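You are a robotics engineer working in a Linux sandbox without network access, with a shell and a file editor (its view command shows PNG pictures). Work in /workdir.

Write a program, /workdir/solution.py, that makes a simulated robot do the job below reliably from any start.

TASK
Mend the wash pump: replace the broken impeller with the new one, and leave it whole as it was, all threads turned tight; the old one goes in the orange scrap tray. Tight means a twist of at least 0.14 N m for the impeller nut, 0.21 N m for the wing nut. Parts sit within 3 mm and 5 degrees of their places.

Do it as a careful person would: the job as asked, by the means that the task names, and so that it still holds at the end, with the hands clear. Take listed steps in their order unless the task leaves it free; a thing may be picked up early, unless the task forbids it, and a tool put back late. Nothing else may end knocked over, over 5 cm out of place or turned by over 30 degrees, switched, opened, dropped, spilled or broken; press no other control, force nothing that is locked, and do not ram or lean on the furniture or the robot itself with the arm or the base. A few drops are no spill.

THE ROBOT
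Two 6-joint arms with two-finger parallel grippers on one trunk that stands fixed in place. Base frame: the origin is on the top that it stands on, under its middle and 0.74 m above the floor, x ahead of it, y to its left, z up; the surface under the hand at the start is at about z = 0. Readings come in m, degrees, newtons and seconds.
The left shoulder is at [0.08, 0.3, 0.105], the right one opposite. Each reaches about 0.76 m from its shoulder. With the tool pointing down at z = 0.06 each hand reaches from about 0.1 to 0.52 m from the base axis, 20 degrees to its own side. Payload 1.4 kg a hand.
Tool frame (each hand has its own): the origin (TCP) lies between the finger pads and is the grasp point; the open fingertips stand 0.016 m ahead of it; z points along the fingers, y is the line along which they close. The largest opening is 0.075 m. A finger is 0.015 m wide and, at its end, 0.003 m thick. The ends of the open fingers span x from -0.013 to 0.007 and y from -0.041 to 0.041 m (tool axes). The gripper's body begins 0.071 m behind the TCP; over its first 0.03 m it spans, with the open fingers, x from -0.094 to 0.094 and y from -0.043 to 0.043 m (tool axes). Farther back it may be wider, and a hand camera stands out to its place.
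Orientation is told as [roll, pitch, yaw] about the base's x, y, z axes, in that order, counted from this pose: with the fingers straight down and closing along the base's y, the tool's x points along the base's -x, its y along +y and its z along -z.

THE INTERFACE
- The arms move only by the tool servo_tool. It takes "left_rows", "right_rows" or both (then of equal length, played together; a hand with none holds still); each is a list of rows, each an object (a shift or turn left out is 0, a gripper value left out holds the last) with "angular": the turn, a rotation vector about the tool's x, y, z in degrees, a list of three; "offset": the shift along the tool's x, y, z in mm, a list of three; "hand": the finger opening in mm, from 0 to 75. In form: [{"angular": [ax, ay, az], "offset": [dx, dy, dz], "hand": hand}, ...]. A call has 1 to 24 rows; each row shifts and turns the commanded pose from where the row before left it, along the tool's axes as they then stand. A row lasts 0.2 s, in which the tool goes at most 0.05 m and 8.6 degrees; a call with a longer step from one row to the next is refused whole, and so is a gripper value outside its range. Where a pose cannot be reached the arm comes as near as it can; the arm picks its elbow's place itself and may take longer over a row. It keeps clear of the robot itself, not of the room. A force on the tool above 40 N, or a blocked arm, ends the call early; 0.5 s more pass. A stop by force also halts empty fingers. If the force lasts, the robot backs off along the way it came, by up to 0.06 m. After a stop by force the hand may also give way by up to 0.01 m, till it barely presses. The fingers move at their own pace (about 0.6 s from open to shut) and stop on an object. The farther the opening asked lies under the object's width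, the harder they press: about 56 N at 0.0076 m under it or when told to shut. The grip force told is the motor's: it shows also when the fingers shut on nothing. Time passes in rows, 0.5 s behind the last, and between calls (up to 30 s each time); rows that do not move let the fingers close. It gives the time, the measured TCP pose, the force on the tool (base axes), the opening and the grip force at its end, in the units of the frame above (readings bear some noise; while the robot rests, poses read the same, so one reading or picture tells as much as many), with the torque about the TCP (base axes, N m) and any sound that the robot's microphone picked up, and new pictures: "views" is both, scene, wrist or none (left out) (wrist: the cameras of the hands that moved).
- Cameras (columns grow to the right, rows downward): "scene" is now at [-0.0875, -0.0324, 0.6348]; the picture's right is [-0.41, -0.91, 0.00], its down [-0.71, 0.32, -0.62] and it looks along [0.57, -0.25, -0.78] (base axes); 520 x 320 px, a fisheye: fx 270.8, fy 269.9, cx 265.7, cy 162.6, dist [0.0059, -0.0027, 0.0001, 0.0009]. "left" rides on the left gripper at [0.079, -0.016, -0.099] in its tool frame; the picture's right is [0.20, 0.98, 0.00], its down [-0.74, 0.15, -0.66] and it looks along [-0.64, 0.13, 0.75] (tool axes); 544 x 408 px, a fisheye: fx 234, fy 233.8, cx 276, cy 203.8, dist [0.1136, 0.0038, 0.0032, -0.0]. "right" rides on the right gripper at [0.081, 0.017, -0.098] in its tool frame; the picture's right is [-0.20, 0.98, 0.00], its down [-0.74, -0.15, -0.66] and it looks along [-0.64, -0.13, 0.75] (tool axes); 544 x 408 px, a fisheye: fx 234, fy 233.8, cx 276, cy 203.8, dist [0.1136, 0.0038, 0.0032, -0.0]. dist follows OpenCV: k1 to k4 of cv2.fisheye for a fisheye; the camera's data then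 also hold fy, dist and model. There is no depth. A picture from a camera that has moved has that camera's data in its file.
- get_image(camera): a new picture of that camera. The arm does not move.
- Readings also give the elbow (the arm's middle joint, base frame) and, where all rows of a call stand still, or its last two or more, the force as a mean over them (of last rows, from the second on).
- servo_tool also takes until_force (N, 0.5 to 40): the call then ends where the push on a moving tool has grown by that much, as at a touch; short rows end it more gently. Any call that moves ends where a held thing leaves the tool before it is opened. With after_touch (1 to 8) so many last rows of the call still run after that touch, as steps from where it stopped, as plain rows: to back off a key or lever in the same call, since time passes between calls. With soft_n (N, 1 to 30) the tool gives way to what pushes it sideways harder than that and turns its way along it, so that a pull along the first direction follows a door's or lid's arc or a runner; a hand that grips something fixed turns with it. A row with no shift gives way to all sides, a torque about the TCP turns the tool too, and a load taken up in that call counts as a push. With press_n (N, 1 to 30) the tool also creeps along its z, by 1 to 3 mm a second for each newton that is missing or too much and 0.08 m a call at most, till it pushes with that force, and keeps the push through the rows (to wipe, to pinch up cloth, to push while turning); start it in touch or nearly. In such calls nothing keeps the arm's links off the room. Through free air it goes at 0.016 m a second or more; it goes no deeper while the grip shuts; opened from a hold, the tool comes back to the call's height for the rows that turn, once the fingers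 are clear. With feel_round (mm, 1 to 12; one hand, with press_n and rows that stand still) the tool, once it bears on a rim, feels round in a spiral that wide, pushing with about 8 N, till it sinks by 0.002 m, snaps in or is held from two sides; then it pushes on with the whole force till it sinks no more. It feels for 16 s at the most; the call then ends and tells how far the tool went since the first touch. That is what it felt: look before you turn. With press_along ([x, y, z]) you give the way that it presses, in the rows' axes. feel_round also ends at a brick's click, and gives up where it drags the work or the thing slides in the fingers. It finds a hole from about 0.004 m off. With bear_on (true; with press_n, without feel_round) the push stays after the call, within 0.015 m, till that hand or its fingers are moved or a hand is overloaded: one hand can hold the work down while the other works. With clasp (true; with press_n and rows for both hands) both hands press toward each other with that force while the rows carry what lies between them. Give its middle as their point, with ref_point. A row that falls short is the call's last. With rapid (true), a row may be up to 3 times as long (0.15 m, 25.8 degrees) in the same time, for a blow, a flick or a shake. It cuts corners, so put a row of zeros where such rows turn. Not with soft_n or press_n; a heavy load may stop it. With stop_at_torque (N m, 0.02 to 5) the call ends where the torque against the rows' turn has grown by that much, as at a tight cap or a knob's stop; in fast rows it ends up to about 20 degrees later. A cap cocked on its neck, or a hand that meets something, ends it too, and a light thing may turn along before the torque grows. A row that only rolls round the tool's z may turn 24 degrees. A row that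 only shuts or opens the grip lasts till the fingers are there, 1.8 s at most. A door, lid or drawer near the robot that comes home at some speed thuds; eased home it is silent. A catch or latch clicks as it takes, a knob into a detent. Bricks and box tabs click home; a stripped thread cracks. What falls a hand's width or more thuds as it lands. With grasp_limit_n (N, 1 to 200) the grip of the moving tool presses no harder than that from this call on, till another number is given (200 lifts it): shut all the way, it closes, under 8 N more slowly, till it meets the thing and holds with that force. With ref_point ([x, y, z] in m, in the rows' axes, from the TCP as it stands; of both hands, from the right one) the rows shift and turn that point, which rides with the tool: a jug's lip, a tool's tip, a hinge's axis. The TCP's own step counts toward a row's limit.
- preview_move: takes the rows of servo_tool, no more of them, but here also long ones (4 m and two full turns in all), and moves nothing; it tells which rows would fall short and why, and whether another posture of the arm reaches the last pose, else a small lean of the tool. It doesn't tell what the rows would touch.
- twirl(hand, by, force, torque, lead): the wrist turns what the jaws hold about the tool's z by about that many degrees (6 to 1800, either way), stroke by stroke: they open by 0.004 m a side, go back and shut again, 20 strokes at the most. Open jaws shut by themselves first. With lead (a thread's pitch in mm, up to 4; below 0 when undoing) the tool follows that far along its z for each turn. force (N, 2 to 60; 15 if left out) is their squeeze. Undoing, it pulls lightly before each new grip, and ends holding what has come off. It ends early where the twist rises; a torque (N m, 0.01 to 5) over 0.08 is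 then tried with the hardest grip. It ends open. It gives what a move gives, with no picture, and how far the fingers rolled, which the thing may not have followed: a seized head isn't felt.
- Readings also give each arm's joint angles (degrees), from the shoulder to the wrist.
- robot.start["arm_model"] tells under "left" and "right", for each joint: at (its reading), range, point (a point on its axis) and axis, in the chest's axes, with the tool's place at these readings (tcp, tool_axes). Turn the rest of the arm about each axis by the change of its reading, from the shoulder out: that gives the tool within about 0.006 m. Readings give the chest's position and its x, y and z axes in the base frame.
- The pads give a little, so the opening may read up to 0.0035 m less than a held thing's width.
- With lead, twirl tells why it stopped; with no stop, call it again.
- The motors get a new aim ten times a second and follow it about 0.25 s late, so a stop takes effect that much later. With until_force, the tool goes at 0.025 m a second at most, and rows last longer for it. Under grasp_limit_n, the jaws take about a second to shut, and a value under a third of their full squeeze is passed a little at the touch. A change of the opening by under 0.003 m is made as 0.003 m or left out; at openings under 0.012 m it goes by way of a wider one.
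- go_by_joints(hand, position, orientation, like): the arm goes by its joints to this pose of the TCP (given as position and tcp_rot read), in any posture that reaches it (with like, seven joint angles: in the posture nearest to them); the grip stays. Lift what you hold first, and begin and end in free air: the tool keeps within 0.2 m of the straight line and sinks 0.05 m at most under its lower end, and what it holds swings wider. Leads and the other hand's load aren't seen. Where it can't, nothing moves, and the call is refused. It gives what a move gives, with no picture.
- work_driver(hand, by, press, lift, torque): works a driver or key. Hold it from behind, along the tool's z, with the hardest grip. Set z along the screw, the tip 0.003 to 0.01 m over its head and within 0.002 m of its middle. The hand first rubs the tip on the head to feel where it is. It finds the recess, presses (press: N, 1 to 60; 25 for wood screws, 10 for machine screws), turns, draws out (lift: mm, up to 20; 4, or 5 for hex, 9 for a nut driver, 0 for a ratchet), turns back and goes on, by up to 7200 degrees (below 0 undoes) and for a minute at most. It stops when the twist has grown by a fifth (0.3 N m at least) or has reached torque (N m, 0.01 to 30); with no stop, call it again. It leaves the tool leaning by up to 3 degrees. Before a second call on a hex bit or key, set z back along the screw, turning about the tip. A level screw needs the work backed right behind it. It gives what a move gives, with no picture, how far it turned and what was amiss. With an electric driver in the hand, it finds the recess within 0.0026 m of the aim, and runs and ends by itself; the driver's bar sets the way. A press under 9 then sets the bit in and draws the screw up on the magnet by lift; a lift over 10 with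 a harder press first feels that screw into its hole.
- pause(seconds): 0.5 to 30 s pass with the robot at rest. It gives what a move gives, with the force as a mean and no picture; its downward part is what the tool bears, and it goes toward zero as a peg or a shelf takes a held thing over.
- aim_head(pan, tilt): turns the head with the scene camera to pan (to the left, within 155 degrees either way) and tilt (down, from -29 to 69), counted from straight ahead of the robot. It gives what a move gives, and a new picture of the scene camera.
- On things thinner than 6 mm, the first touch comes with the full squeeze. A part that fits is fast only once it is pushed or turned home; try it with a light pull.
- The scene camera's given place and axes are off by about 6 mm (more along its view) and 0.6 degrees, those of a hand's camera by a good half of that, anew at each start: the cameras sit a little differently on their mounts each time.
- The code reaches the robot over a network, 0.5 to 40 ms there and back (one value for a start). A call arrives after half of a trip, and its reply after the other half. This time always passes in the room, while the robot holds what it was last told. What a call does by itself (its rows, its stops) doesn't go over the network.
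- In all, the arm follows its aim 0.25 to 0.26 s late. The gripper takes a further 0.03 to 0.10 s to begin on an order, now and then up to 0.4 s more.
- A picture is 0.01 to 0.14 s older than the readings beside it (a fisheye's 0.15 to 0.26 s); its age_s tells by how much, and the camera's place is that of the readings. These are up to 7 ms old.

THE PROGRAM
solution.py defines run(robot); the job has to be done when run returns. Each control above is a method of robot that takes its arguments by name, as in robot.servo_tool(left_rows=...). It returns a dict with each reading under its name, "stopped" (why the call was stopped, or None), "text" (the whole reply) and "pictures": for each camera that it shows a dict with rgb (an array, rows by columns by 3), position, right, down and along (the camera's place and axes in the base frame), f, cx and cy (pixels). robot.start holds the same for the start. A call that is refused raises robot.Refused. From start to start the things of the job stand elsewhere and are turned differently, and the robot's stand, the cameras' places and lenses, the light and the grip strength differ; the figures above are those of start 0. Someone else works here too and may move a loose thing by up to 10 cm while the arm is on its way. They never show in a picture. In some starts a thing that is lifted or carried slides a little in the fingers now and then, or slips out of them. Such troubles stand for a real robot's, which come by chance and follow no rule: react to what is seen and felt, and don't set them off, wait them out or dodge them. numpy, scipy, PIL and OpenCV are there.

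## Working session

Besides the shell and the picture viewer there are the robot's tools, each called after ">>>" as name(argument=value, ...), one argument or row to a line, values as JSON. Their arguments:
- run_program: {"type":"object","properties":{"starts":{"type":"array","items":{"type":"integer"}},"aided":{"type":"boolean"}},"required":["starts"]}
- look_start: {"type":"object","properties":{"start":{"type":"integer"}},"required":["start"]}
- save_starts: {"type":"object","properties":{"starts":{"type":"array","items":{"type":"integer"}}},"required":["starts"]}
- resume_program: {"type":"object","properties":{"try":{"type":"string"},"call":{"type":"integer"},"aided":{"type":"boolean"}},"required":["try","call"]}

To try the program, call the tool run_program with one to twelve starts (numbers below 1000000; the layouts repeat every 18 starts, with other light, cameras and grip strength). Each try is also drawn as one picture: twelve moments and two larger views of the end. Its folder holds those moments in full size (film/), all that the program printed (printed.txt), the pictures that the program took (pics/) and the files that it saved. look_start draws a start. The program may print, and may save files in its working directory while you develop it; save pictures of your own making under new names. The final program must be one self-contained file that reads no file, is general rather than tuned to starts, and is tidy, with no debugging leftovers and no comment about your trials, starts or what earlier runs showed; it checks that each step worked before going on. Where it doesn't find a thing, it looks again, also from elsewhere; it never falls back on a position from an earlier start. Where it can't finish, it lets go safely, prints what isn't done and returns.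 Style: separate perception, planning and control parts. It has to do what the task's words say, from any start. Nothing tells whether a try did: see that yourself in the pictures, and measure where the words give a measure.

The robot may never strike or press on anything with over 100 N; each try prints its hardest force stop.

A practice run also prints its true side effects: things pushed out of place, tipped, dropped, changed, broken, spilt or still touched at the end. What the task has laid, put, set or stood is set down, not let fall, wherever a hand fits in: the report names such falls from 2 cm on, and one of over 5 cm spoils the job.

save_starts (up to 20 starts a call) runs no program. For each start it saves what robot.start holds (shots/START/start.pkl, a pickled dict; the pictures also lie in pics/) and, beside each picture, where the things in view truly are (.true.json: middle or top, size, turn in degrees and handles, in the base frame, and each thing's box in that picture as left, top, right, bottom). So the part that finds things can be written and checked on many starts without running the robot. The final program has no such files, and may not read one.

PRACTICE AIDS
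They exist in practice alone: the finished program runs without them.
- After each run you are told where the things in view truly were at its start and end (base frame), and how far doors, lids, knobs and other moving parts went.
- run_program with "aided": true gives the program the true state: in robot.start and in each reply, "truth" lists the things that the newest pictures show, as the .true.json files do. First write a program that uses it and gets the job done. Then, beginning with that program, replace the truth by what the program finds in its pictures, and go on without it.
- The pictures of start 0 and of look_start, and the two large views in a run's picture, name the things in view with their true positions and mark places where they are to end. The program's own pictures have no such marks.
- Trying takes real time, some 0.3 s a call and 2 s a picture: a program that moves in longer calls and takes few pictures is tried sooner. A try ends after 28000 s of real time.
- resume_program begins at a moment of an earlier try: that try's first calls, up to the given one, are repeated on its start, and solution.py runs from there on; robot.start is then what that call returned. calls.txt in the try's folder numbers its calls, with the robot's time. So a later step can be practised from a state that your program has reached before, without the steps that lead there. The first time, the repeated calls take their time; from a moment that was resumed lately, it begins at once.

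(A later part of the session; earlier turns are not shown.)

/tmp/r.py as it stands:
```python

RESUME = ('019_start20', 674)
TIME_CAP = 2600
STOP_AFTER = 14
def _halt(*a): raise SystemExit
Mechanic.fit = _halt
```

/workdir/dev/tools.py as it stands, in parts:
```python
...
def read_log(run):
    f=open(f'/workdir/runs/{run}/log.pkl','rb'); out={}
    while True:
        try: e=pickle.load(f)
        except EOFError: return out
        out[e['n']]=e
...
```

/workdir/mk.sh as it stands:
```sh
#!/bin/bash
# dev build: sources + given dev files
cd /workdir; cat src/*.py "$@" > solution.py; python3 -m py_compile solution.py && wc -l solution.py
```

```bash
cd /workdir; cut -c1-150 runs/024_start20/trace.txt | grep -v "^        twist\|^   felt" | sed -n '9,50p' | sed 's/ lag.* F/ F/'
```

```text
   search@680 wing nut ok TOPPLED [] [0.61] [] at [266.7 179.8  17.3] yaw 29.9 tilt 89.2 3.5s | true [275. 172.   3.] yaw -151.0 tilt 90
   plan wing nut -> on_pump: left yaw -60 pitch 87 0.1s
#682 [1219] l 11r [42.0] p[270.6 172.   62.6] yaw -59.6 lean 2.1 F[-1.6  0.9 -0.5] T[ 0.01  0.01 -0.01] o 42.0 g 0
   see@683 wing nut ok 0.70 n79 d[ 1.9 -1.4 -0.1 -0.5  0.2  0.9] / 0.72 n78 d[ 1.   0.8 -1.3  0.2 -0.1  0.1] col 1.00 sd[1.8 1.9 1.  1.8 1.  1.2] 0.2s
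        at [267.9 180.3  15.5] yaw 30.1 tilt 88.7 | true [275. 172.   3.] yaw -151.0 tilt 90
#684 [1222] l 8r {'until_force': 15} p[271.8 172.   27. ] yaw -59.9 lean 1.8 F[0.4 0.2 0.8] T[0.   0.02 0.  ] o 42
   see@685 wing nut ok 0.69 n78 d[-0.2  0.5 -0.   0.3 -0.1  0. ] / 0.70 n78 d[-0.4  1.3 -0.5  0.8 -0.6 -0.2] col 1.00 sd[0.6 1.  0.7 1.  0.6 0.8] 0.2s
        at [267.9 180.3  15.9] yaw 30.0 tilt 89.0 | true [275. 172.   3.] yaw -151.0 tilt 90
#686 [1223] l 3r  p[271.2 172.8  23.8] yaw -59.6 lean 1.9 F[0.2 0.  1. ] T[0. 
#687 [1224] l 3r  p[271.4 172.7  23.6] yaw -59.9 lean 2.2 F[-1.1  0.8  0.4] T[
#688 [1225] l 3r  p[272.6 172.5  23.6] yaw -60.1 lean 2.1 F[-1.3  0.9  0.1] T[
#689 [1229] l 4r [0.0]{'grasp_limit_n': 16} p[274.6 172.5  23.6] yaw -60.1 lean 1.9 lag[-2.1 -0.2  0.2][0.1 0.1 0.1] trim[ 2.5  0.   0.5  0.  -0.3 -0.
!!!!!! TROUBLE <run_path>.Trouble: the fingers have missed the wing nut
#690 [1230] l 3r [42.0]{'grasp_limit_n': 200} p[282.7 175.2  24.8] yaw -60.5 lean 3.7 lag[-10.2  -2.9  -1.2][-1.   2.3  0.5] trim[ 2.5  0.   0.5  0.  
#691 [1233] l 8r {'until_force': 15} p[275.3 173.8  73.4] yaw -60.5 lean 2.3 F
#693 [1236] l 7r [75.0] p[259.2 185.1 128.7] yaw -30.3 lean 0.1 F[-0.4  0.  -1. ] T[ 0.01 -0.01 -0.06] o 74.8 g 0 q4 
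   search@694 wing nut ok [0.8] [] [] at [266.3 186.5   8.6] yaw 119.6 tilt 1.5 15.4s | true [268. 187.   8.] yaw 120.0 tilt 0
#696 [1254] l 7r [75.0] p[258.2 191.8  99.9] yaw 5.8 lean 0.2 F[ 0.4 -0.5  0.5] T[-0.02 -0.02  0.  ] o 74.8 g 0 q4
   search@697 wing nut ok [0.76] [] [] at [266.8 187.    8.4] yaw 119.9 tilt 1.2 2.6s | true [268. 187.   8.] yaw 120.0 tilt 0
   plan wing nut -> on_pump: left yaw -78 pitch -0 0.0s
#699 [1261] l 14r [42.0] p[266.1 186.9  64.6] yaw -77.8 lean 1.2 F[ 0.2 -0.3  0.7] T[0.01 0.04 0.02] o 41.8 g 0 q4
   see@700 wing nut ok 0.61 n101 d[-0.2  0.3 -0.2  0.5  0.5 -0.3] / 0.64 n102 d[-0.8  0.6 -1.2  1.1  0.7 -0.5] col 1.00 sd[1.  1.  1.5 1.1 1.3 0.9] 0.
        at [266.7 186.8   8.3] yaw 119.6 tilt 0.8 | true [268. 187.   8.] yaw 120.0 tilt 0
#701 [1264] l 8r {'until_force': 15} p[265.9 187.7  31. ] yaw -78.1 lean 0.9 F[ 0.3 -0.1  0.7] T[0.01 0.03 0.  ] o
   see@702 wing nut ok 0.60 n100 d[-0.2 -0.3 -0.2  0.2 -0.2  0. ] / 0.62 n100 d[ 0.1 -0.1  0.   1.  -0.6 -0. ] col 1.00 sd[0.7 0.4 0.9 0.7 0.9 0.5] 0.
        at [266.8 186.8   8. ] yaw 119.6 tilt 0.6 | true [268. 187.   8.] yaw 120.0 tilt 0
#703 [1265] l 4r  p[266.5 187.9  28.2] yaw -78.5 lean 0.5 F[-0.2 -0.1  0.8] T[
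#704 [1266] l 3r  p[266.9 186.1  27.2] yaw -78.7 lean 0.7 F[0.  1.  0.3] T[0.0
#705 [1267] l 3r  p[266.  187.6  26.9] yaw -78.3 lean 0.3 F[ 1.5 -1.5  0.1] T[
#706 [1269] l 3r [8.9] p[266.  187.1  26.9] yaw -78.2 lean 0.5 F[-0.6  0.5  0.
#707 [1270] l 5r {'until_force': 8} p[267.  186.5  36.1] yaw -78.1 lean 0.5 F[
#708 [1272] l 4r {'until_force': 15} p[266.4 187.   51.2] yaw -78.1 lean 0.5 F
   see@709 wing nut ok 0.67 n67 d[ 0.4 -0.1 -0.5  0.1 -0.3  1.1] / 0.68 n67 d[ 0.3 -0.  -0.8  0.4 -0.5  1.1] col 1.00 sd[0.7 0.4 0.7 0.9 1.5 5. ] 0.2s
        at [267.  186.1  31.9] yaw 120.8 tilt 0.4 inhand [-0.1 -0.  15.8] | true [268. 186.  32.] yaw 120.0 tilt 0
====== end t 1272 calls 709 cpu 50
```

```bash
cd /workdir && grep "^#689\|^#690\| ! 6[89]" runs/024_start20/trace.txt; python3 - <<'EOF'
import sys; sys.path.insert(0,'/workdir/dev'); from tools import *
log=read_log('024_start20')
for n in (688,689,690):
    r=log[n]['r']; print(n,{k:r[k] for k in r if k in('left_opening','left_grasp_force','t')},[t for t in r.get('truth',[]) if t['name']=='wing nut'][:3])
EOF
```

```text
#689 [1229] l 4r [0.0]{'grasp_limit_n': 16} p[274.6 172.5  23.6] yaw -60.1 lean 1.9 lag[-2.1 -0.2  0.2][0.1 0.1 0.1] trim[ 2.5  0.   0.5  0.  -0.3 -0.3] F[-0.4  0.   0.4] T[0.01 0.   0.  ] o 2.6 g 19 q4 52
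#690 [1230] l 3r [42.0]{'grasp_limit_n': 200} p[282.7 175.2  24.8] yaw -60.5 lean 3.7 lag[-10.2  -2.9  -1.2][-1.   2.3  0.5] trim[ 2.5  0.   0.5  0.  -0.3 -0.3] F[2.2 1.  2.5] T[-0.04 -0.01  0.01] o 41.6 g 0 q4 51
688 {'t': 1225.2, 'left_opening': 0.042, 'left_grasp_force': 0.1} [{'name': 'wing nut', 'centre': [0.35, 0.11, 0.018], 'size': [0.032, 0.015, 0.02], 'yaw': -24.0, 'tilt': 0, 'foot_top_z': [0.008, 0.028]}, {'name': 'wing nut', 'centre': [0.275, 0.172, 0.015], 'size': [0.032, 0.015, 0.02], 'yaw': -151.0, 'tilt': 90, 'foot_top_z': [0.003, 0.028]}, {'name': 'wing nut', 'centre': [0.225, -0.049, 0.12], 'size': [0.032, 0.015, 0.02], 'yaw': 129.0, 'tilt': 0, 'foot_top_z': [0.11, 0.13]}]
689 {'t': 1229.1, 'left_opening': 0.0026, 'left_grasp_force': 18.8} [{'name': 'wing nut', 'centre': [0.35, 0.11, 0.018], 'size': [0.032, 0.015, 0.02], 'yaw': -24.0, 'tilt': 0, 'foot_top_z': [0.008, 0.028]}, {'name': 'wing nut', 'centre': [0.268, 0.186, 0.019], 'size': [0.032, 0.015, 0.02], 'yaw': 120.0, 'tilt': 1, 'foot_top_z': [0.008, 0.029]}, {'name': 'wing nut', 'centre': [0.225, -0.049, 0.12], 'size': [0.032, 0.015, 0.02], 'yaw': 129.0, 'tilt': 0, 'foot_top_z': [0.11, 0.13]}]
690 {'t': 1230.4, 'left_opening': 0.0416, 'left_grasp_force': 0.1} [{'name': 'wing nut', 'centre': [0.35, 0.11, 0.018], 'size': [0.032, 0.015, 0.02], 'yaw': -24.0, 'tilt': 0, 'foot_top_z': [0.008, 0.028]}, {'name': 'wing nut', 'centre': [0.268, 0.187, 0.018], 'size': [0.032, 0.015, 0.02], 'yaw': 120.0, 'tilt': 0, 'foot_top_z': [0.008, 0.028]}, {'name': 'wing nut', 'centre': [0.225, -0.049, 0.12], 'size': [0.032, 0.015, 0.02], 'yaw': 129.0, 'tilt': 0, 'foot_top_z': [0.11, 0.13]}]
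```

```bash
cd /workdir && sed -i "s/('019_start20', 674)/('019_start34', 640)/; s/STOP_AFTER = 14/STOP_AFTER = 13/" /tmp/r.py && ./mk.sh dev/spy.py /tmp/r.py
```

```text
2424 solution.py
```

>>> resume_program(
  try="019_start34",
  call=640,
  aided=true,
)

```text
start 34: the program ran to its end; ended at 1352 s after 52 calls; force stops 0; side effects: none; picture: runs/025_start34/film.png
truly, at the start (base frame, m): new impeller middle [0.277, -0.107, 0.015], turned -112.0 degrees; guide ring middle [0.26, 0.05, 0.091], turned -90.0 degrees; pump housing middle [0.253, 0.05, 0.104], turned -90.0 degrees; wing nut middle [0.32, 0.05, 0.12], turned -90.0 degrees; wing nut middle [0.226, 0.099, 0.12], turned -90.0 degrees; wing nut middle [0.226, 0.001, 0.12], turned -90.0 degrees; scrap top [0.25, -0.26, 0.012], turned -90.0 degrees; orange scrap tray middle [0.25, -0.26, 0.019], turned -90.0 degrees; teal t-shirt middle [0.311, -0.517, 0.032], its own corners (two of the hem, then the upper outer ends) [[0.315, -0.596, 0.001], [0.307, -0.524, 0.001], [0.409, -0.468, 0.001], [0.234, -0.572, 0.001]], the middle of its top edge [0.333, -0.433, 0.005], 21% lying open; wash pump motor middle [0.26, 0.05, 0.065], turned -90.0 degrees; green parts board middle [0.27, 0.05, 0.004], turned -90.0 degrees; pump leaflet middle [0.597, 0.058, 0.133], turned -92.0 degrees
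truly, at the end (base frame, m): guide ring middle [0.26, 0.05, 0.091], turned -45.0 degrees; pump housing middle [0.252, 0.049, 0.104], turned -90.0 degrees; impeller nut middle [0.259, 0.05, 0.099], turned 74.0 degrees; wing nut middle [0.362, 0.201, 0.018], turned -39.0 degrees; wing nut middle [0.365, 0.264, 0.018], turned -29.0 degrees; wing nut middle [0.228, 0.076, 0.117], turned -110.0 degrees; broken impeller middle [0.25, -0.26, 0.019], turned 130.0 degrees; scrap top [0.25, -0.26, 0.012], turned -90.0 degrees; teal t-shirt middle [0.311, -0.517, 0.032], its own corners (two of the hem, then the upper outer ends) [[0.315, -0.596, 0.001], [0.307, -0.524, 0.001], [0.409, -0.468, 0.001], [0.234, -0.572, 0.001]], the middle of its top edge [0.333, -0.433, 0.005], 21% lying open; orange scrap tray middle [0.25, -0.26, 0.019], turned -90.0 degrees
Trying to fit the wing nut: the fingers have missed the wing nut.
Trying to fit the wing nut: the fingers have missed the wing nut.
Trying to fit the wing nut: neither hand can take the wing nut and bring it on.
Trying to fit the wing nut: neither hand can take the wing nut and bring it on.
Not done: fit the wing nut; fit the wing nut; fit the wing nut; check the scrap tray; take the hands away.
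t 1352 calls 692 cpu 185
```

```bash
cd /workdir; cat runs/025_start34/trace.txt | grep -v "^        twist\|^   felt\|motor\|true \[260" | sed 's/ lag.* F/ F/; s/ T\[.*\] o/ o/; s/ d\[.*col/ col/' | cut -c1-170 | head -70
```

```text
====== step 13 fit the wing nut at call 640 t 1093 cpu 1
#642 [1095] l 3r [75.0] p[252.1  45.  190.2] yaw -52.6 lean 7.2 F[-1.3  1.8 -1.8] o 74.5 g 0 q4 85
   see@643 wing nut ok 0.33 n78 col 0.29 sd[0.7 0.7 1.5 1.  1.  1. ] 0.1s
        at [221.1  11.7 115.9] yaw 126.4 tilt 2.5 offseat [-4.49 10.98  5.85] | true [276.  86. 104.] yaw -20.0 tilt 90 offseat [50.41 85.15 -6.  ]
   search@643 wing nut NO [] [] [] [] [] [] at [258.9  35.9 158.1] yaw -140.8 tilt 3.0 23.7s 
#645 [1123] l 12r [75.0] p[251.5  43.2 189.6] yaw -122.6 lean 5.4 F[-0.7  1.  -0.5] o 74.5 g 0 q4 85
   see@646 wing nut NO 0.19 n100 col 0.25 sd[0.7 0.7 1.5 1.  1.  1. ] 0.1s
        at [225.4   0.7 116. ] yaw 74.8 tilt 0.0 offseat [0. 0. 6.] | true [276.  86. 104.] yaw -20.0 tilt 90 offseat [50.41 85.15 -6.  ]
   search@646 wing nut ok TOPPLED [] [] [] [] [] [0.73] at [272.5  75.8 115.8] yaw 157.4 tilt 94.5 24.9s | true [276.  86. 104.] yaw -20.0 tilt 90 offseat [50.41 85.15 -6
#648 [1154] l 20r [75.0] p[265.8  83.3 161.5] yaw -11.6 lean 0.2 F[-0.8  0.7  0.1] o 74.5 g 0 q4 84
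   see@649 wing nut ok 0.23 n99 col 0.33 sd[0.7 0.7 1.5 1.  1.  1. ] 0.2s
        at [220.6  10.4 116.6] yaw 135.3 tilt 0.4 offseat [-4.72  9.61  6.54] | true [276.  86. 104.] yaw -20.0 tilt 90 offseat [50.41 85.15 -6.  ]
   search@649 wing nut ok TOPPLED [] [] [] [0.7] [] [] at [273.1  76.9 116.2] yaw 157.8 tilt 84.1 9.7s | true [276.  86. 104.] yaw -20.0 tilt 90 offseat [50.41 85.15 -6. 
   plan wing nut -> on_pump: left yaw -112 pitch -58 0.1s
#651 [1170] l 19r [42.0] p[279.4  98.  161.6] yaw -111.8 lean 25.7 F[ 1.7 -1.3  1.4] o 41.6 g 0 q4 76
   see@652 wing nut ok 0.65 n98 col 1.00 sd[0.7 1.8 0.6 1.6 0.8 3.2] 0.2s
        at [273.5  76.8 116.1] yaw 159.3 tilt 86.2 offseat [47.86 76.17  6.16] | true [276.  86. 104.] yaw -20.0 tilt 90 offseat [50.41 85.15 -6.  ]
#653 [1173] l 8r {'until_force': 15} p[281.2  98.8 127.2] yaw -111.7 lean 28.6 F[-0.2 -0.1  0.1] o 41.6 g 0 q4 75
   see@654 wing nut ok 0.66 n98 col 1.00 sd[0.5 0.6 0.5 1.1 0.6 0.9] 0.1s
        at [273.2  76.5 116.9] yaw 160.2 tilt 90.3 offseat [47.65 75.88  7.01] | true [276.  86. 104.] yaw -20.0 tilt 90 offseat [50.41 85.15 -6.  ]
#655 [1174] l 4r  p[282.7  97.9 123.9] yaw -112.8 lean 32.9 F[-0.4 -0.3  0.2] o 41.6 g 0 q4 74
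#656 [1175] l 3r  p[282.2  97.9 123.5] yaw -113.1 lean 33.0 F[ 0.8 -0.9  0.9] o 41.6 g 0 q4 74
#657 [1179] l 4r [0.0]{'grasp_limit_n': 16} p[281.8  99.5 125.5] yaw -113.0 lean 33.2 F[0.3 1.  2.5] o 0.0 g 1 q4 74
!!!!!! TROUBLE <run_path>.Trouble: the fingers have missed the wing nut
#658 [1180] l 3r [42.0]{'grasp_limit_n': 200} p[281.8  98.6 123.5] yaw -113.2 lean 33.1 F[0.7 0.4 1.4] o 42.2 g 0 q4 74
#659 [1183] l 8r {'until_force': 15} p[282.1  98.4 172.3] yaw -113.2 lean 33.1 F[-0.3 -0.  -0.4] o 42.2 g 0 q4 85
#661 [1187] l 12r [75.0] p[265.6  84.7 190.5] yaw -46.9 lean 6.1 F[-1.4  1.8 -1.5] o 75.0 g 0 q4 85
        at [259.7  49.5   8. ] yaw -0.2 tilt 0.1 | true [259.  50.   8.] yaw -90.0 tilt 0
   see@662 wing nut NO 0.32 n98 col 0.25 sd[0.7 0.7 1.5 1.  1.  1. ] 0.1s
        at [225.2   0.6 116. ] yaw 99.8 tilt 0.1 offseat [ 0. -0.  6.] | true [249.  90. 104.] yaw 175.0 tilt 90 offseat [24.41 89.15 -6.  ]
   search@662 wing nut ok TOPPLED [] [] [] [0.72] [] [0.67] at [247.3  80.4 121.5] yaw 175.6 tilt 93.9 24.9s | true [249.  90. 104.] yaw 175.0 tilt 90 offseat [24.41 89.1
#664 [1215] l 7r [75.0] p[241.3  88.4 160.4] yaw -14.8 lean 0.3 F[ 0.5 -0.6  1.3] o 75.0 g 0 q4 83
        at [259.8  49.5   8. ] yaw -0.2 tilt 0.1 | true [259.  50.   8.] yaw -90.0 tilt 0
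   see@665 wing nut ok 0.28 n98 col 0.29 sd[0.7 0.7 1.5 1.  1.  1. ] 0.1s
        at [218.3   9.7 114.9] yaw 135.2 tilt 3.7 offseat [-7.01  9.14  4.92] | true [249.  90. 104.] yaw 175.0 tilt 90 offseat [24.41 89.15 -6.  ]
   search@665 wing nut ok TOPPLED [] [] [] [0.65] [] [] at [246.9  79.6 120. ] yaw 173.4 tilt 89.6 9.5s | true [249.  90. 104.] yaw 175.0 tilt 90 offseat [24.41 89.15 -6.
   plan wing nut -> on_pump: left yaw -97 pitch -64 0.1s
#667 [1230] l 17r [42.0] p[249.7 102.7 164.5] yaw -96.2 lean 25.7 F[ 1.  -1.2  0.3] o 42.0 g 0 q4 69
   see@668 wing nut ok 0.63 n99 col 0.96 sd[0.7 1.7 0.6 1.8 0.8 3.2] 0.2s
        at [248.3  79.6 117.8] yaw 173.9 tilt 90.7 offseat [22.85 79.13  7.81] | true [249.  90. 104.] yaw 175.0 tilt 90 offseat [24.41 89.15 -6.  ]
#669 [1233] l 8r {'until_force': 15} p[250.5 102.7 132.1] yaw -96.3 lean 27.7 F[ 0.1  2.6 10.7] o 42.0 g 0 q4 64
   see@670 wing nut ok 0.70 n97 col 1.00 sd[0.5 0.6 0.5 1.  0.6 0.9] 0.1s
        at [249.3  79.8 117.2] yaw 173.9 tilt 90.7 offseat [22.93 79.1   7.33] | true [249.  90. 104.] yaw 175.0 tilt 90 offseat [24.41 89.15 -6.  ]
#671 [1234] l 4r  p[251.6 102.7 131.7] yaw -96.3 lean 27.9 F[ 2.2  5.2 21.1] o 42.0 g 0 q4 64
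#672 [1235] l 3r  p[250.8 102.8 127.7] yaw -96.5 lean 27.3 F[ 2.2  7.2 27. ] o 42.0 g 0 q4 64
#673 [1236] l 3r  p[250.7 102.7 127.6] yaw -96.5 lean 27.2 F[ 1.7  8.2 27.1] o 42.0 g 0 q4 63
#674 [1240] l 4r [0.0]{'grasp_limit_n': 16} p[232.7 106.1 127.9] yaw -96.5 lean 28.5 F[-1.1  7.6 28.4] o 0.0 g 42 q4 67
!!!!!! TROUBLE <run_path>.Trouble: the fingers have missed the wing nut
#675 [1242] l 3r [42.0]{'grasp_limit_n': 200} p[251.5 102.9 126.8] yaw -96.9 lean 27.2 F[ 1.9  7.8 27.1] o 42.0 g 0 q4 63
#676 [1245] l 8r {'until_force': 15} p[254.4  99.9 167.3] yaw -97.7 lean 26.9 F[-1.  1. -1.] o 42.0 g 0 q4 72
#678 [1248] l 9r [75.0] p[242.2  87.8 189.5] yaw -49.8 lean 5.7 F[-1.1  1.7 -1.8] o 75.0 g 0 q4 85
        at [260.4  49.6   7.9] yaw -0.3 tilt 0.1 | true [259.  50.   8.] yaw -90.0 tilt 0
   see@679 wing nut NO 0.50 n60 col 0.36 sd[0.8 0.7 1.5 1.  1.  1. ] 0.1s
        at [225.8   0.7 116. ] yaw 109.7 tilt 0.1 offseat [0. 0. 6.] | true [228.  76. 105.] yaw -110.0 tilt 90 offseat [ 3.41 75.15 -5.  ]
   search@679 wing nut NO [] [] [] [] [] [] at [249.2  79.7 117.2] yaw 173.9 tilt 90.7 23.7s 
#681 [1276] l 12r [75.0] p[240.5  87.3 189.6] yaw -118.9 lean 4.3 F[ 1.1 -1.5  1.1] o 75.0 g 0 q4 85
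        at [260.4  49.6   7.9] yaw -0.3 tilt 0.1 | true [259.  50.   8.] yaw -90.0 tilt 0
   see@682 wing nut NO 0.22 n106 col 0.42 sd[0.7 0.7 1.5 1.  1.  1. ] 0.1s
        at [225.8   0.7 116. ] yaw 79.7 tilt 0.1 offseat [0. 0. 6.] | true [228.  76. 105.] yaw -110.0 tilt 90 offseat [ 3.41 75.15 -5.  ]
   search@682 wing nut NO [] [] [] [] [] [] at [249.2  79.7 117.2] yaw 173.9 tilt 90.7 23.4s 
#684 [1306] l 22r [75.0] p[241.4  87.3 190. ] yaw 20.4 lean 4.4 F[ 0.6 -0.4  0.2] o 75.0 g 0 q4 85
        at [260.4  49.5   7.9] yaw -0.3 tilt 0.1 | true [259.  50.   8.] yaw -90.0 tilt 0
   see@685 wing nut ok 0.23 n101 col 0.92 sd[0.7 0.7 1.5 1.  1.  1. ] 0.1s
        at [219.9   5.9 118. ] yaw 155.8 tilt 1.7 offseat [-5.97  5.23  8.05] | true [228.  76. 105.] yaw -110.0 tilt 90 offseat [ 3.41 75.15 -5.  ]
   search@685 wing nut ok TOPPLED [] [] [] [0.64] [] [0.68] at [237.2  71.9 123. ] yaw -110.6 tilt 93.2 24.7s | true [228.  76. 105.] yaw -110.0 tilt 90 offseat [ 3.41 75
#687 [1334] l 8r [75.0] p[230.3  79.8 160.3] yaw -16.8 lean 0.2 F[ 0.5 -0.3  0.4] o 75.0 g 0 q4 83
        at [260.3  49.5   7.9] yaw -0.3 tilt 0.1 | true [259.  50.   8.] yaw -90.0 tilt 0
   see@688 wing nut NO 0.30 n102 col 0.38 sd[0.7 0.7 1.5 1.  1.  1. ] 0.1s
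        at [225.7   0.6 116. ] yaw 74.7 tilt 0.1 offseat [0. 0. 6.] | true [228.  76. 105.] yaw -110.0 tilt 90 offseat [ 3.41 75.15 -5.  ]
   search@688 wing nut ok TOPPLED [] [] [] [] [] [0.57] at [239.8  72.  115.6] yaw -113.6 tilt 93.5 9.4s | true [228.  76. 105.] yaw -110.0 tilt 90 offseat [ 3.41 75.15 -
```

```bash
cd /workdir && ls && wc -l src/* && cat mk.sh && cat src/a_geometry.py src/b_shapes.py src/c_parts.py
```

```text
__pycache__
dev
kin.py
mk.sh
montage.py
pics
runs
shots
solution.py
src
start0
v
   123 src/a_geometry.py
   137 src/b_shapes.py
   150 src/c_parts.py
   194 src/d_vision.py
   230 src/e_belief.py
   275 src/f_world.py
   240 src/g_planning.py
   219 src/h_hand.py
   132 src/i_lookout.py
   157 src/j_nuts.py
   239 src/k_mechanic.py
   105 src/l_job.py
  2201 total
#!/bin/bash
# dev build: sources + given dev files
cd /workdir; cat src/*.py "$@" > solution.py; python3 -m py_compile solution.py && wc -l solution.py
from contextlib import suppress
from dataclasses import dataclass
from functools import cached_property, lru_cache, partial
from itertools import islice

import cv2
import numpy as np
from scipy.spatial import ConvexHull
from scipy.spatial.transform import Rotation

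# ======================================================================================
# Geometry. Lengths are mm, angles degrees, poses 4 x 4 matrices.
# ======================================================================================

UP = np.array([0.0, 0.0, 1.0])
TOOL_DOWN = np.diag([-1.0, 1.0, -1.0])


def turn(vector):
    return cv2.Rodrigues(np.radians(np.asarray(vector, float)))[0]


def turn_vector(matrix):
    return Rotation.from_matrix(matrix).as_rotvec(degrees=True)


def squared(matrix):
    """The rotation nearest to a matrix of rounded axes."""
    left, _, right = np.linalg.svd(matrix)
    return left @ right


def pose(position=(0, 0, 0), axes=np.eye(3)):
    result = np.eye(4)
    result[:3, :3], result[:3, 3] = axes, position
    return result


def upright(x, y, z, yaw=0.0):
    return pose((x, y, z), turn((0, 0, yaw)))


def inverse(T):
    return pose(-T[:3, :3].T @ T[:3, 3], T[:3, :3].T)


def carry(T, points):
    return np.asarray(points, float) @ T[:3, :3].T + T[:3, 3]


def nudge(step):
    """The pose that shifts by step[:3] and turns by step[3:]."""
    return pose(step[:3], turn(step[3:6]))


def step_of(T):
    return np.r_[T[:3, 3], turn_vector(T[:3, :3])]


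def shifted(T, shift):
    return pose(shift) @ T


def raised(T, height):
    return shifted(T, height * UP)


def turned(T, vector, about):
    """T turned by a rotation vector about a point, both in the outer frame."""
    axes = turn(vector)
    return pose(about - axes @ about, axes) @ T


def between(A, B, share):
    """The pose so far along the straight way from A to B."""
    swing = turn_vector(A[:3, :3].T @ B[:3, :3])
    return pose(A[:3, 3] + share * (B[:3, 3] - A[:3, 3]), A[:3, :3] @ turn(share * swing))


def gap(A, B):
    """The distance and the angle between two poses."""
    step = step_of(inverse(A) @ B)
    return np.linalg.norm(step[:3]), np.linalg.norm(step[3:])


def adjoint(T):
    """Maps a small step in the inner frame of T to the same step in its outer frame."""
    result = np.zeros((6, 6))
    result[:3, :3] = result[3:, 3:] = T[:3, :3]
    result[:3, 3:] = np.radians(np.cross(T[:3, 3], T[:3, :3].T).T)
    return result


def spread(sigmas, frame=np.eye(4)):
    """The covariance, in the outer frame, of independent errors in the axes of `frame`."""
    scaled = adjoint(frame) * np.asarray(sigmas, float)
    return scaled @ scaled.T


def heading(vector):
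    return np.degrees(np.arctan2(vector[1], vector[0]))


def direction(angle):
    return np.array([np.cos(np.radians(angle)), np.sin(np.radians(angle)), 0.0])


def yaw_of(T):
    return heading(T[:3, 0])


def tilt_of(T):
    return np.degrees(np.arccos(np.clip(T[2, 2], -1, 1)))


def wrap(angle, period=360.0):
    return (angle + period / 2) % period - period / 2


def flat_distance(a, b):
    return np.hypot(a[0] - b[0], a[1] - b[1])


# ======================================================================================
# Perception: shapes. A shape has edges to be looked for and solids that hide edges.
# ======================================================================================

class Tube:
    """A round solid along the z of `frame`, with or without a bore."""

    def __init__(self, frame, radius, low, high, bore=0.0):
        self.frame, self.radius, self.low, self.high, self.bore = frame, radius, low, high, bore

    def moved(self, T):
        return Tube(T @ self.frame, self.radius, self.low, self.high, self.bore)

    def hides(self, points, eye):
        back = inverse(self.frame)
        start = carry(back, points)
        ray = carry(back, eye) - start
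        length = np.linalg.norm(ray, axis=1)
        ray /= length[:, None]
        rise = np.where(np.abs(ray[:, 2]) < 1e-9, 1e-9, ray[:, 2])
        ends = (self.low - start[:, 2]) / rise, (self.high - start[:, 2]) / rise
        near, far = np.maximum(np.minimum(*ends), 0), np.minimum(np.maximum(*ends), length)
        a = (ray[:, :2] ** 2).sum(1) + 1e-12
        b = (start[:, :2] * ray[:, :2]).sum(1)
        c = (start[:, :2] ** 2).sum(1)

        def inside(radius):
            root = np.sqrt(np.maximum(b * b - a * (c - radius ** 2), 0))
            return np.maximum(np.minimum((root - b) / a, far) - np.maximum((-root - b) / a, near), 0)

        return inside(self.radius - 0.15) - (inside(self.bore + 0.15) if self.bore else 0) > 0.3

    def distance(self, points):
        local = carry(inverse(self.frame), points)
        radial = np.hypot(local[:, 0], local[:, 1])
        out = np.maximum(radial - self.radius, self.bore - radial if self.bore else -np.inf)
        over = np.maximum(local[:, 2] - self.high, self.low - local[:, 2])
        return np.hypot(np.maximum(out, 0), np.maximum(over, 0)) + np.minimum(np.maximum(out, over), 0)


class Block:
    """A convex solid, given by its faces as rows of outward normal and offset."""

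    def __init__(self, faces):
        self.faces = faces

    @classmethod
    def around(cls, corners, margin=0.0):
        return cls(np.unique(ConvexHull(corners).equations.round(6), axis=0) - [0, 0, 0, margin])

    def moved(self, T):
        return Block(self.faces @ inverse(T))

    def hides(self, points, eye):
        start = points @ self.faces[:, :3].T + self.faces[:, 3] + 0.15
        rate = (eye - points) @ self.faces[:, :3].T
        rate = np.where(np.abs(rate) < 1e-9, 1e-9, rate)
        cross = -start / rate
        near = np.where(rate < 0, cross, 0).max(1)
        far = np.where(rate > 0, cross, 1).min(1)
        return (far - near) * np.linalg.norm(eye - points, axis=1) > 0.3

    def distance(self, points):
        return (points @ self.faces[:, :3].T + self.faces[:, 3]).max(1)


def box_corners(xs, ys, zs):
    return np.array([(x, y, z) for x in xs for y in ys for z in zs], float)


class Shape:
    """Each edge point is a row: place, tangent, sign and bulge.

    The sign is +1 where the edge's left side (a ring's inside) is the brighter, 0 where either may be.
    An edge with a bulge is a flank of a round bar of that radius, so it shifts with the point of view.
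    """

    def __init__(self):
        self.edges, self.solids = np.zeros((0, 8)), []

    def curve(self, points, tangents, sign=0, bulge=0.0):
        rows = np.c_[points, np.broadcast_to(tangents, points.shape), np.full(len(points), sign)]
        for side in ((-1, 1) if bulge else (0,)):
            self.edges = np.vstack([self.edges, np.c_[rows, np.full(len(points), side * bulge)]])
        return self

    def ring(self, radius, z, count, sign=0, bulge=0.0, frame=np.eye(4)):
        angles = np.linspace(0, 2 * np.pi, count, endpoint=False)
        cos, sin, flat = np.cos(angles), np.sin(angles), np.zeros(count)
        points = carry(frame, np.c_[radius * cos, radius * sin, flat + z])
        return self.curve(points, np.c_[-sin, cos, flat] @ frame[:3, :3].T, sign, bulge)

    def line(self, a, b, count, sign=0, bulge=0.0):
        a, b = np.asarray(a, float), np.asarray(b, float)
        points = a + (b - a) * ((np.arange(count) + 0.5) / count)[:, None]
        return self.curve(points, (b - a) / np.linalg.norm(b - a), sign, bulge)

    def outline(self, corners, count, sign=0):
        for a, b in zip(corners, np.roll(corners, -1, axis=0)):
            self.line(a, b, count, sign)
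        return self

    def tube(self, radius, low, high, count=0, bore=0.0, frame=np.eye(4)):
        """A round solid; with a count, its two flanks are edges too."""
        self.solids.append(Tube(frame, radius, low, high, bore))
        return self.line(*carry(frame, [low * UP, high * UP]), count, bulge=radius) if count else self

    def block(self, corners, margin=0.0):
        self.solids.append(Block.around(corners, margin))
        return self

    def add(self, other, T=np.eye(4), edges=True):
        self.solids += [solid.moved(T) for solid in other.solids]
        if edges:
            rows = np.c_[carry(T, other.edges[:, :3]), other.edges[:, 3:6] @ T[:3, :3].T, other.edges[:, 6:]]
            self.edges = np.vstack([self.edges, rows])
        return self

    def edges_from(self, eye):
        points, tangents, bulge = self.edges[:, :3], self.edges[:, 3:6], self.edges[:, 7:]
        aside = np.cross(tangents, eye - points)
        distance = np.linalg.norm(aside, axis=1, keepdims=True) + 1e-9
        aside /= distance
        facing = np.minimum(np.abs(bulge) / distance, 1)
        flanks = np.abs(bulge) * facing * np.cross(aside, tangents) + bulge * np.sqrt(1 - facing ** 2) * aside
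        return np.c_[points + flanks, self.edges[:, 3:7]]

    def hides(self, points, eye):
        hidden = np.zeros(len(points), bool)
        for solid in self.solids:
            hidden |= solid.hides(points, eye)
        return hidden

    def distance(self, points):
        return np.min([solid.distance(points) for solid in self.solids] + [np.full(len(points), 1e3)], axis=0)


# ======================================================================================
# Perception: the parts, each in a frame under the middle of its foot
# ======================================================================================

BOARD = 8.0           # the parts board's top, above the robot's base
BOARD_WARMTH = 0.08   # log(red / blue) of its green
GREEN = 0.06          # log(green / the brighter of red and blue) is above this on the board
TRAY_FLOOR = 4.0      # above the tray's foot
PLATE = 66.0          # this and the heights below are above the motor's foot
IMPELLER_SEAT = 70.0
CAP_SEAT = 83.0
SHAFT_TOP = 94.0
WING_SEAT = 102.0
STUD_TOP = 113.0
THREAD = 6.0          # a nut leaves its thread this far above its seat; the pitch is 1 mm
WING_LAG = 18.0       # fingers on a wing nut's hub bear on its wings when turned this far from them
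STUDS = [60.0 * direction(angle) for angle in (0, 125, -125)]


def motor_shape():
    shape = Shape().ring(72, 64.8, 90).ring(72, 59.6, 60).tube(71.6, 59.9, 64.5).ring(40.55, 69.3, 48, bulge=1.4)
    shape.block(box_corners((-60, 60), (-60, 60), (0, 3))).block(box_corners((-40, 40), (-55, 55), (0, 55)))
    for stud in map(pose, STUDS):
        shape.tube(2.64, 68, 101, 8, frame=stud).tube(3.1, 102, 108, 2, frame=stud)
        shape.tube(2.1, 108.5, STUD_TOP, 2, frame=stud).ring(1.95, 113.4, 8, frame=stud)
    return shape.tube(3.1, PLATE, SHAFT_TOP)


def housing_shape():
    shape = Shape().ring(47.08, 36.3, 72).tube(47, 0, 36, 5)
    shape.ring(18.76, 60, 48, -1).ring(22.55, 60.25, 40).tube(22.2, 36, 55, 3, bore=18.8).tube(22, 55, 60, bore=18.8)
    spout = pose((0, 0, 18.4), turn((0, -90, 0)))
    shape.tube(13, 47, 74, 8, frame=spout).tube(13.5, 74, 81.4, frame=spout).ring(12.45, 81.7, 20, frame=spout)
    for stud in map(pose, STUDS):
        shape.tube(8.65, 0, 36, 5, frame=stud).ring(8.6, 36.3, 16, 1, frame=stud)
    return shape


def guide_ring_shape():
    shape = Shape().ring(38.07, 21.4, 72).tube(37.8, 0, 21.2, 3, bore=13.6)
    return shape.ring(17.47, 34.25, 40).tube(17.3, 21.2, 34, 2, bore=13.6).ring(13.34, 34, 32, -1)


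def impeller_shape():
    shape = Shape().ring(25.5, 1.4, 60, bulge=1.8).tube(26.5, 0, 2.9)
    return shape.ring(8.06, 13, 24, 1).tube(7.9, 0, 12.8).ring(4.1, 12.9, 20, -1)


def cap_shape():
    shape = Shape().ring(11, -0.2, 30).ring(11.06, 13.6, 36).ring(9.85, 15.3, 30).ring(3.3, -0.1, 16, -1)
    return shape.tube(11.05, 0.6, 13.4, 5).tube(9.3, 0, 15)


def wing_nut_shape():
    wing = Shape().outline(np.array([(11, -1.8, 20.3), (16.1, -1.8, 19.15), (16.1, 1.8, 19.15), (11, 1.8, 20.3)]), 3)
    for y in (-1.8, 1.8):
        wing.line((6.9, y, 13.2), (11, y, 20.3), 4).line((12.8, y, 6.8), (16.1, y, 19.15), 5)
        wing.line((7.5, y, 3.6), (12.8, y, 6.8), 3)
    wing.block([(x, y, z) for x, z in ((6, 4), (6, 10.5), (11.3, 19.7), (15.6, 18.7), (11.8, 5)) for y in (-1.7, 1.7)])
    hub = Shape().ring(7.45, 13.2, 20).ring(3.1, 12.6, 10, -1).ring(7.55, 0.4, 20).tube(7.3, 0.3, 12.7)
    return hub.add(wing).add(wing, upright(0, 0, 0, 180))


def tray_shape():
    shape = Shape().block(box_corners((-53, 53), (-53, 53), (0, TRAY_FLOOR - 0.5)))
    wall = Shape().line((55, -44, 21), (55, 44, 21), 16).line((54.4, -44, 1), (54.4, 44, 1), 16)
    wall.line((52.3, -44, 21), (52.3, 44, 21), 6).block(box_corners((52.5, 54.2), (-52, 52), (1.5, 20.5)))
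    for yaw in (0, 90, 180, 270):
        shape.add(wall, upright(0, 0, 0, yaw))
    return shape


@dataclass(frozen=True, eq=False)
class Kind:
    """What a part looks like and how it is held."""

    name: str
    shape: Shape
    radius: float            # of the room it needs on the board
    height: float
    period: float            # the turn after which it looks the same; 0 if it is round
    face: tuple              # radius and height of a ring, where its colour is judged
    warmth: tuple            # the range of log(red / blue) there
    tips: float = 0.0        # how far above its foot the fingertips hold it
    width: float = 0.0       # the opening that is read when it is held
    gape: float = 0.0        # the opening with which the fingers come
    entry: float = 0.0       # how far above its seat it begins to be guided
    tight: float = 0.0       # the torque from which it is tight; 0 if it has no thread
    tumbles: tuple = ()      # the poses over a spot on the ground in which it may lie after a fall
    greenest: float = GREEN  # shiny metal mirrors the board


def tumbled(height, tilt, middle, roll=0.0):
    """A part rolled about its axis and tilted, with a point of its axis at some height over the origin."""
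    return pose(height * UP, turn((tilt, 0, 0))) @ upright(0, 0, -middle, roll)


MOTOR = Kind('motor', motor_shape(), 86, STUD_TOP, 360, (52, PLATE), (-0.6, 0.8))
TRAY = Kind('scrap tray', tray_shape(), 78, 22, 90, (42, TRAY_FLOOR), (0.42, 9))
HOUSING = Kind('housing', housing_shape(), 82, 60, 360, (35, 36), (-0.5, 0.7), 40, 43.9, 70, STUD_TOP - PLATE)
GUIDE_RING = Kind('guide ring', guide_ring_shape(), 38, 34, 0, (28, 22), (-9, -0.05), 25.5, 33.5, 58, 16)
OLD_IMPELLER = Kind('old impeller', impeller_shape(), 27, 13, 0, (19, 4), (0.4, 9), 0.6, 52.9, 70, 24)
NEW_IMPELLER = Kind('new impeller', impeller_shape(), 27, 13, 0, (19, 4), (-0.4, 0.55), 0.6, 52.9, 70, 24)
CAP = Kind('impeller nut', cap_shape(), 11, 15, 0, (6, 11), (0.5, 9), 3, 21, 44, 11, 0.14,
           (tumbled(11, 90, 7.5), tumbled(7.5, 180, 7.5)), 0.1)
WING_NUT = Kind('wing nut', wing_nut_shape(), 16, 20, 180, (5.3, 11), (-0.7, 0.9), 3.5, 13.4, 42, 11, 0.21,
                (tumbled(7.5, 90, 10, -15), tumbled(7.5, 90, 10, 15)), 0.17)


def finger_edges(opening, eye):
    """The edges of the two fingers that a hand camera at `eye` sees against the background."""
    shape = Shape()
    for side in (-1, 1):
        def at(z, width, x=None):
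            return (5.39 + 0.0071 * (16 - z) if x is None else x), side * (opening / 2 + width), z

        if side * eye[1] > 0:
            outer = at(14, 3.02), at(-12.95, 7.32), at(-50, 22.03)
        else:
            outer = at(14, 2.69), at(-12.18, 7.62), at(-44, 21.21)
        shape.line(*outer[:2], 10).line(*outer[1:], 16).line(at(16, 0.8, 4.47), at(16, 1.2, 4.47), 2)
        if side * eye[1] < opening / 2 - 3:
            shape.line(at(4, 0.92, -20.5), at(-31, 0.92, -40.8), 20)
        elif side * eye[1] > opening / 2 + 3:
            shape.line(at(9, 0.92), at(-35, 0.92), 20)
    return shape


def gripper_pieces(opening, camera_side):
    """The corners of convex pieces that together hold the gripper, in the tool's frame."""
    knuckle = [(6, 0, -12), (6, 7.6, -12), (-31, 0, -12), (-31, 7.6, -12)]
    tip = [(x, width, 16) for x in (5.5, -13) for width in (0, 3)]
    root = [(7, 0, -66), (7, 25, -66), (7, 24, -50), (-75, 0, -60), (-75, 24, -60)]
    fingers = [np.array([(x, side * (opening / 2 + width), z) for x, width, z in knuckle + end], float)
               for side in (-1, 1) for end in (tip, root)]
    body = box_corners((-94, 8), (-52, 52), (-58, -150))
    rail = box_corners((-70, 8), (-68 * camera_side, 86 * camera_side), (-75, -150))
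    camera = box_corners((8, 98), (-8 * camera_side, 48 * camera_side), (-82, -135))
    return fingers + [body, rail, camera]


@lru_cache(maxsize=None)
def gripper_screen(opening):
    """What the gripper hides from its own camera."""
    shape = Shape()
    for piece in gripper_pieces(opening, 1)[:5]:
        shape.block(piece, 2.0)
    return shape
```

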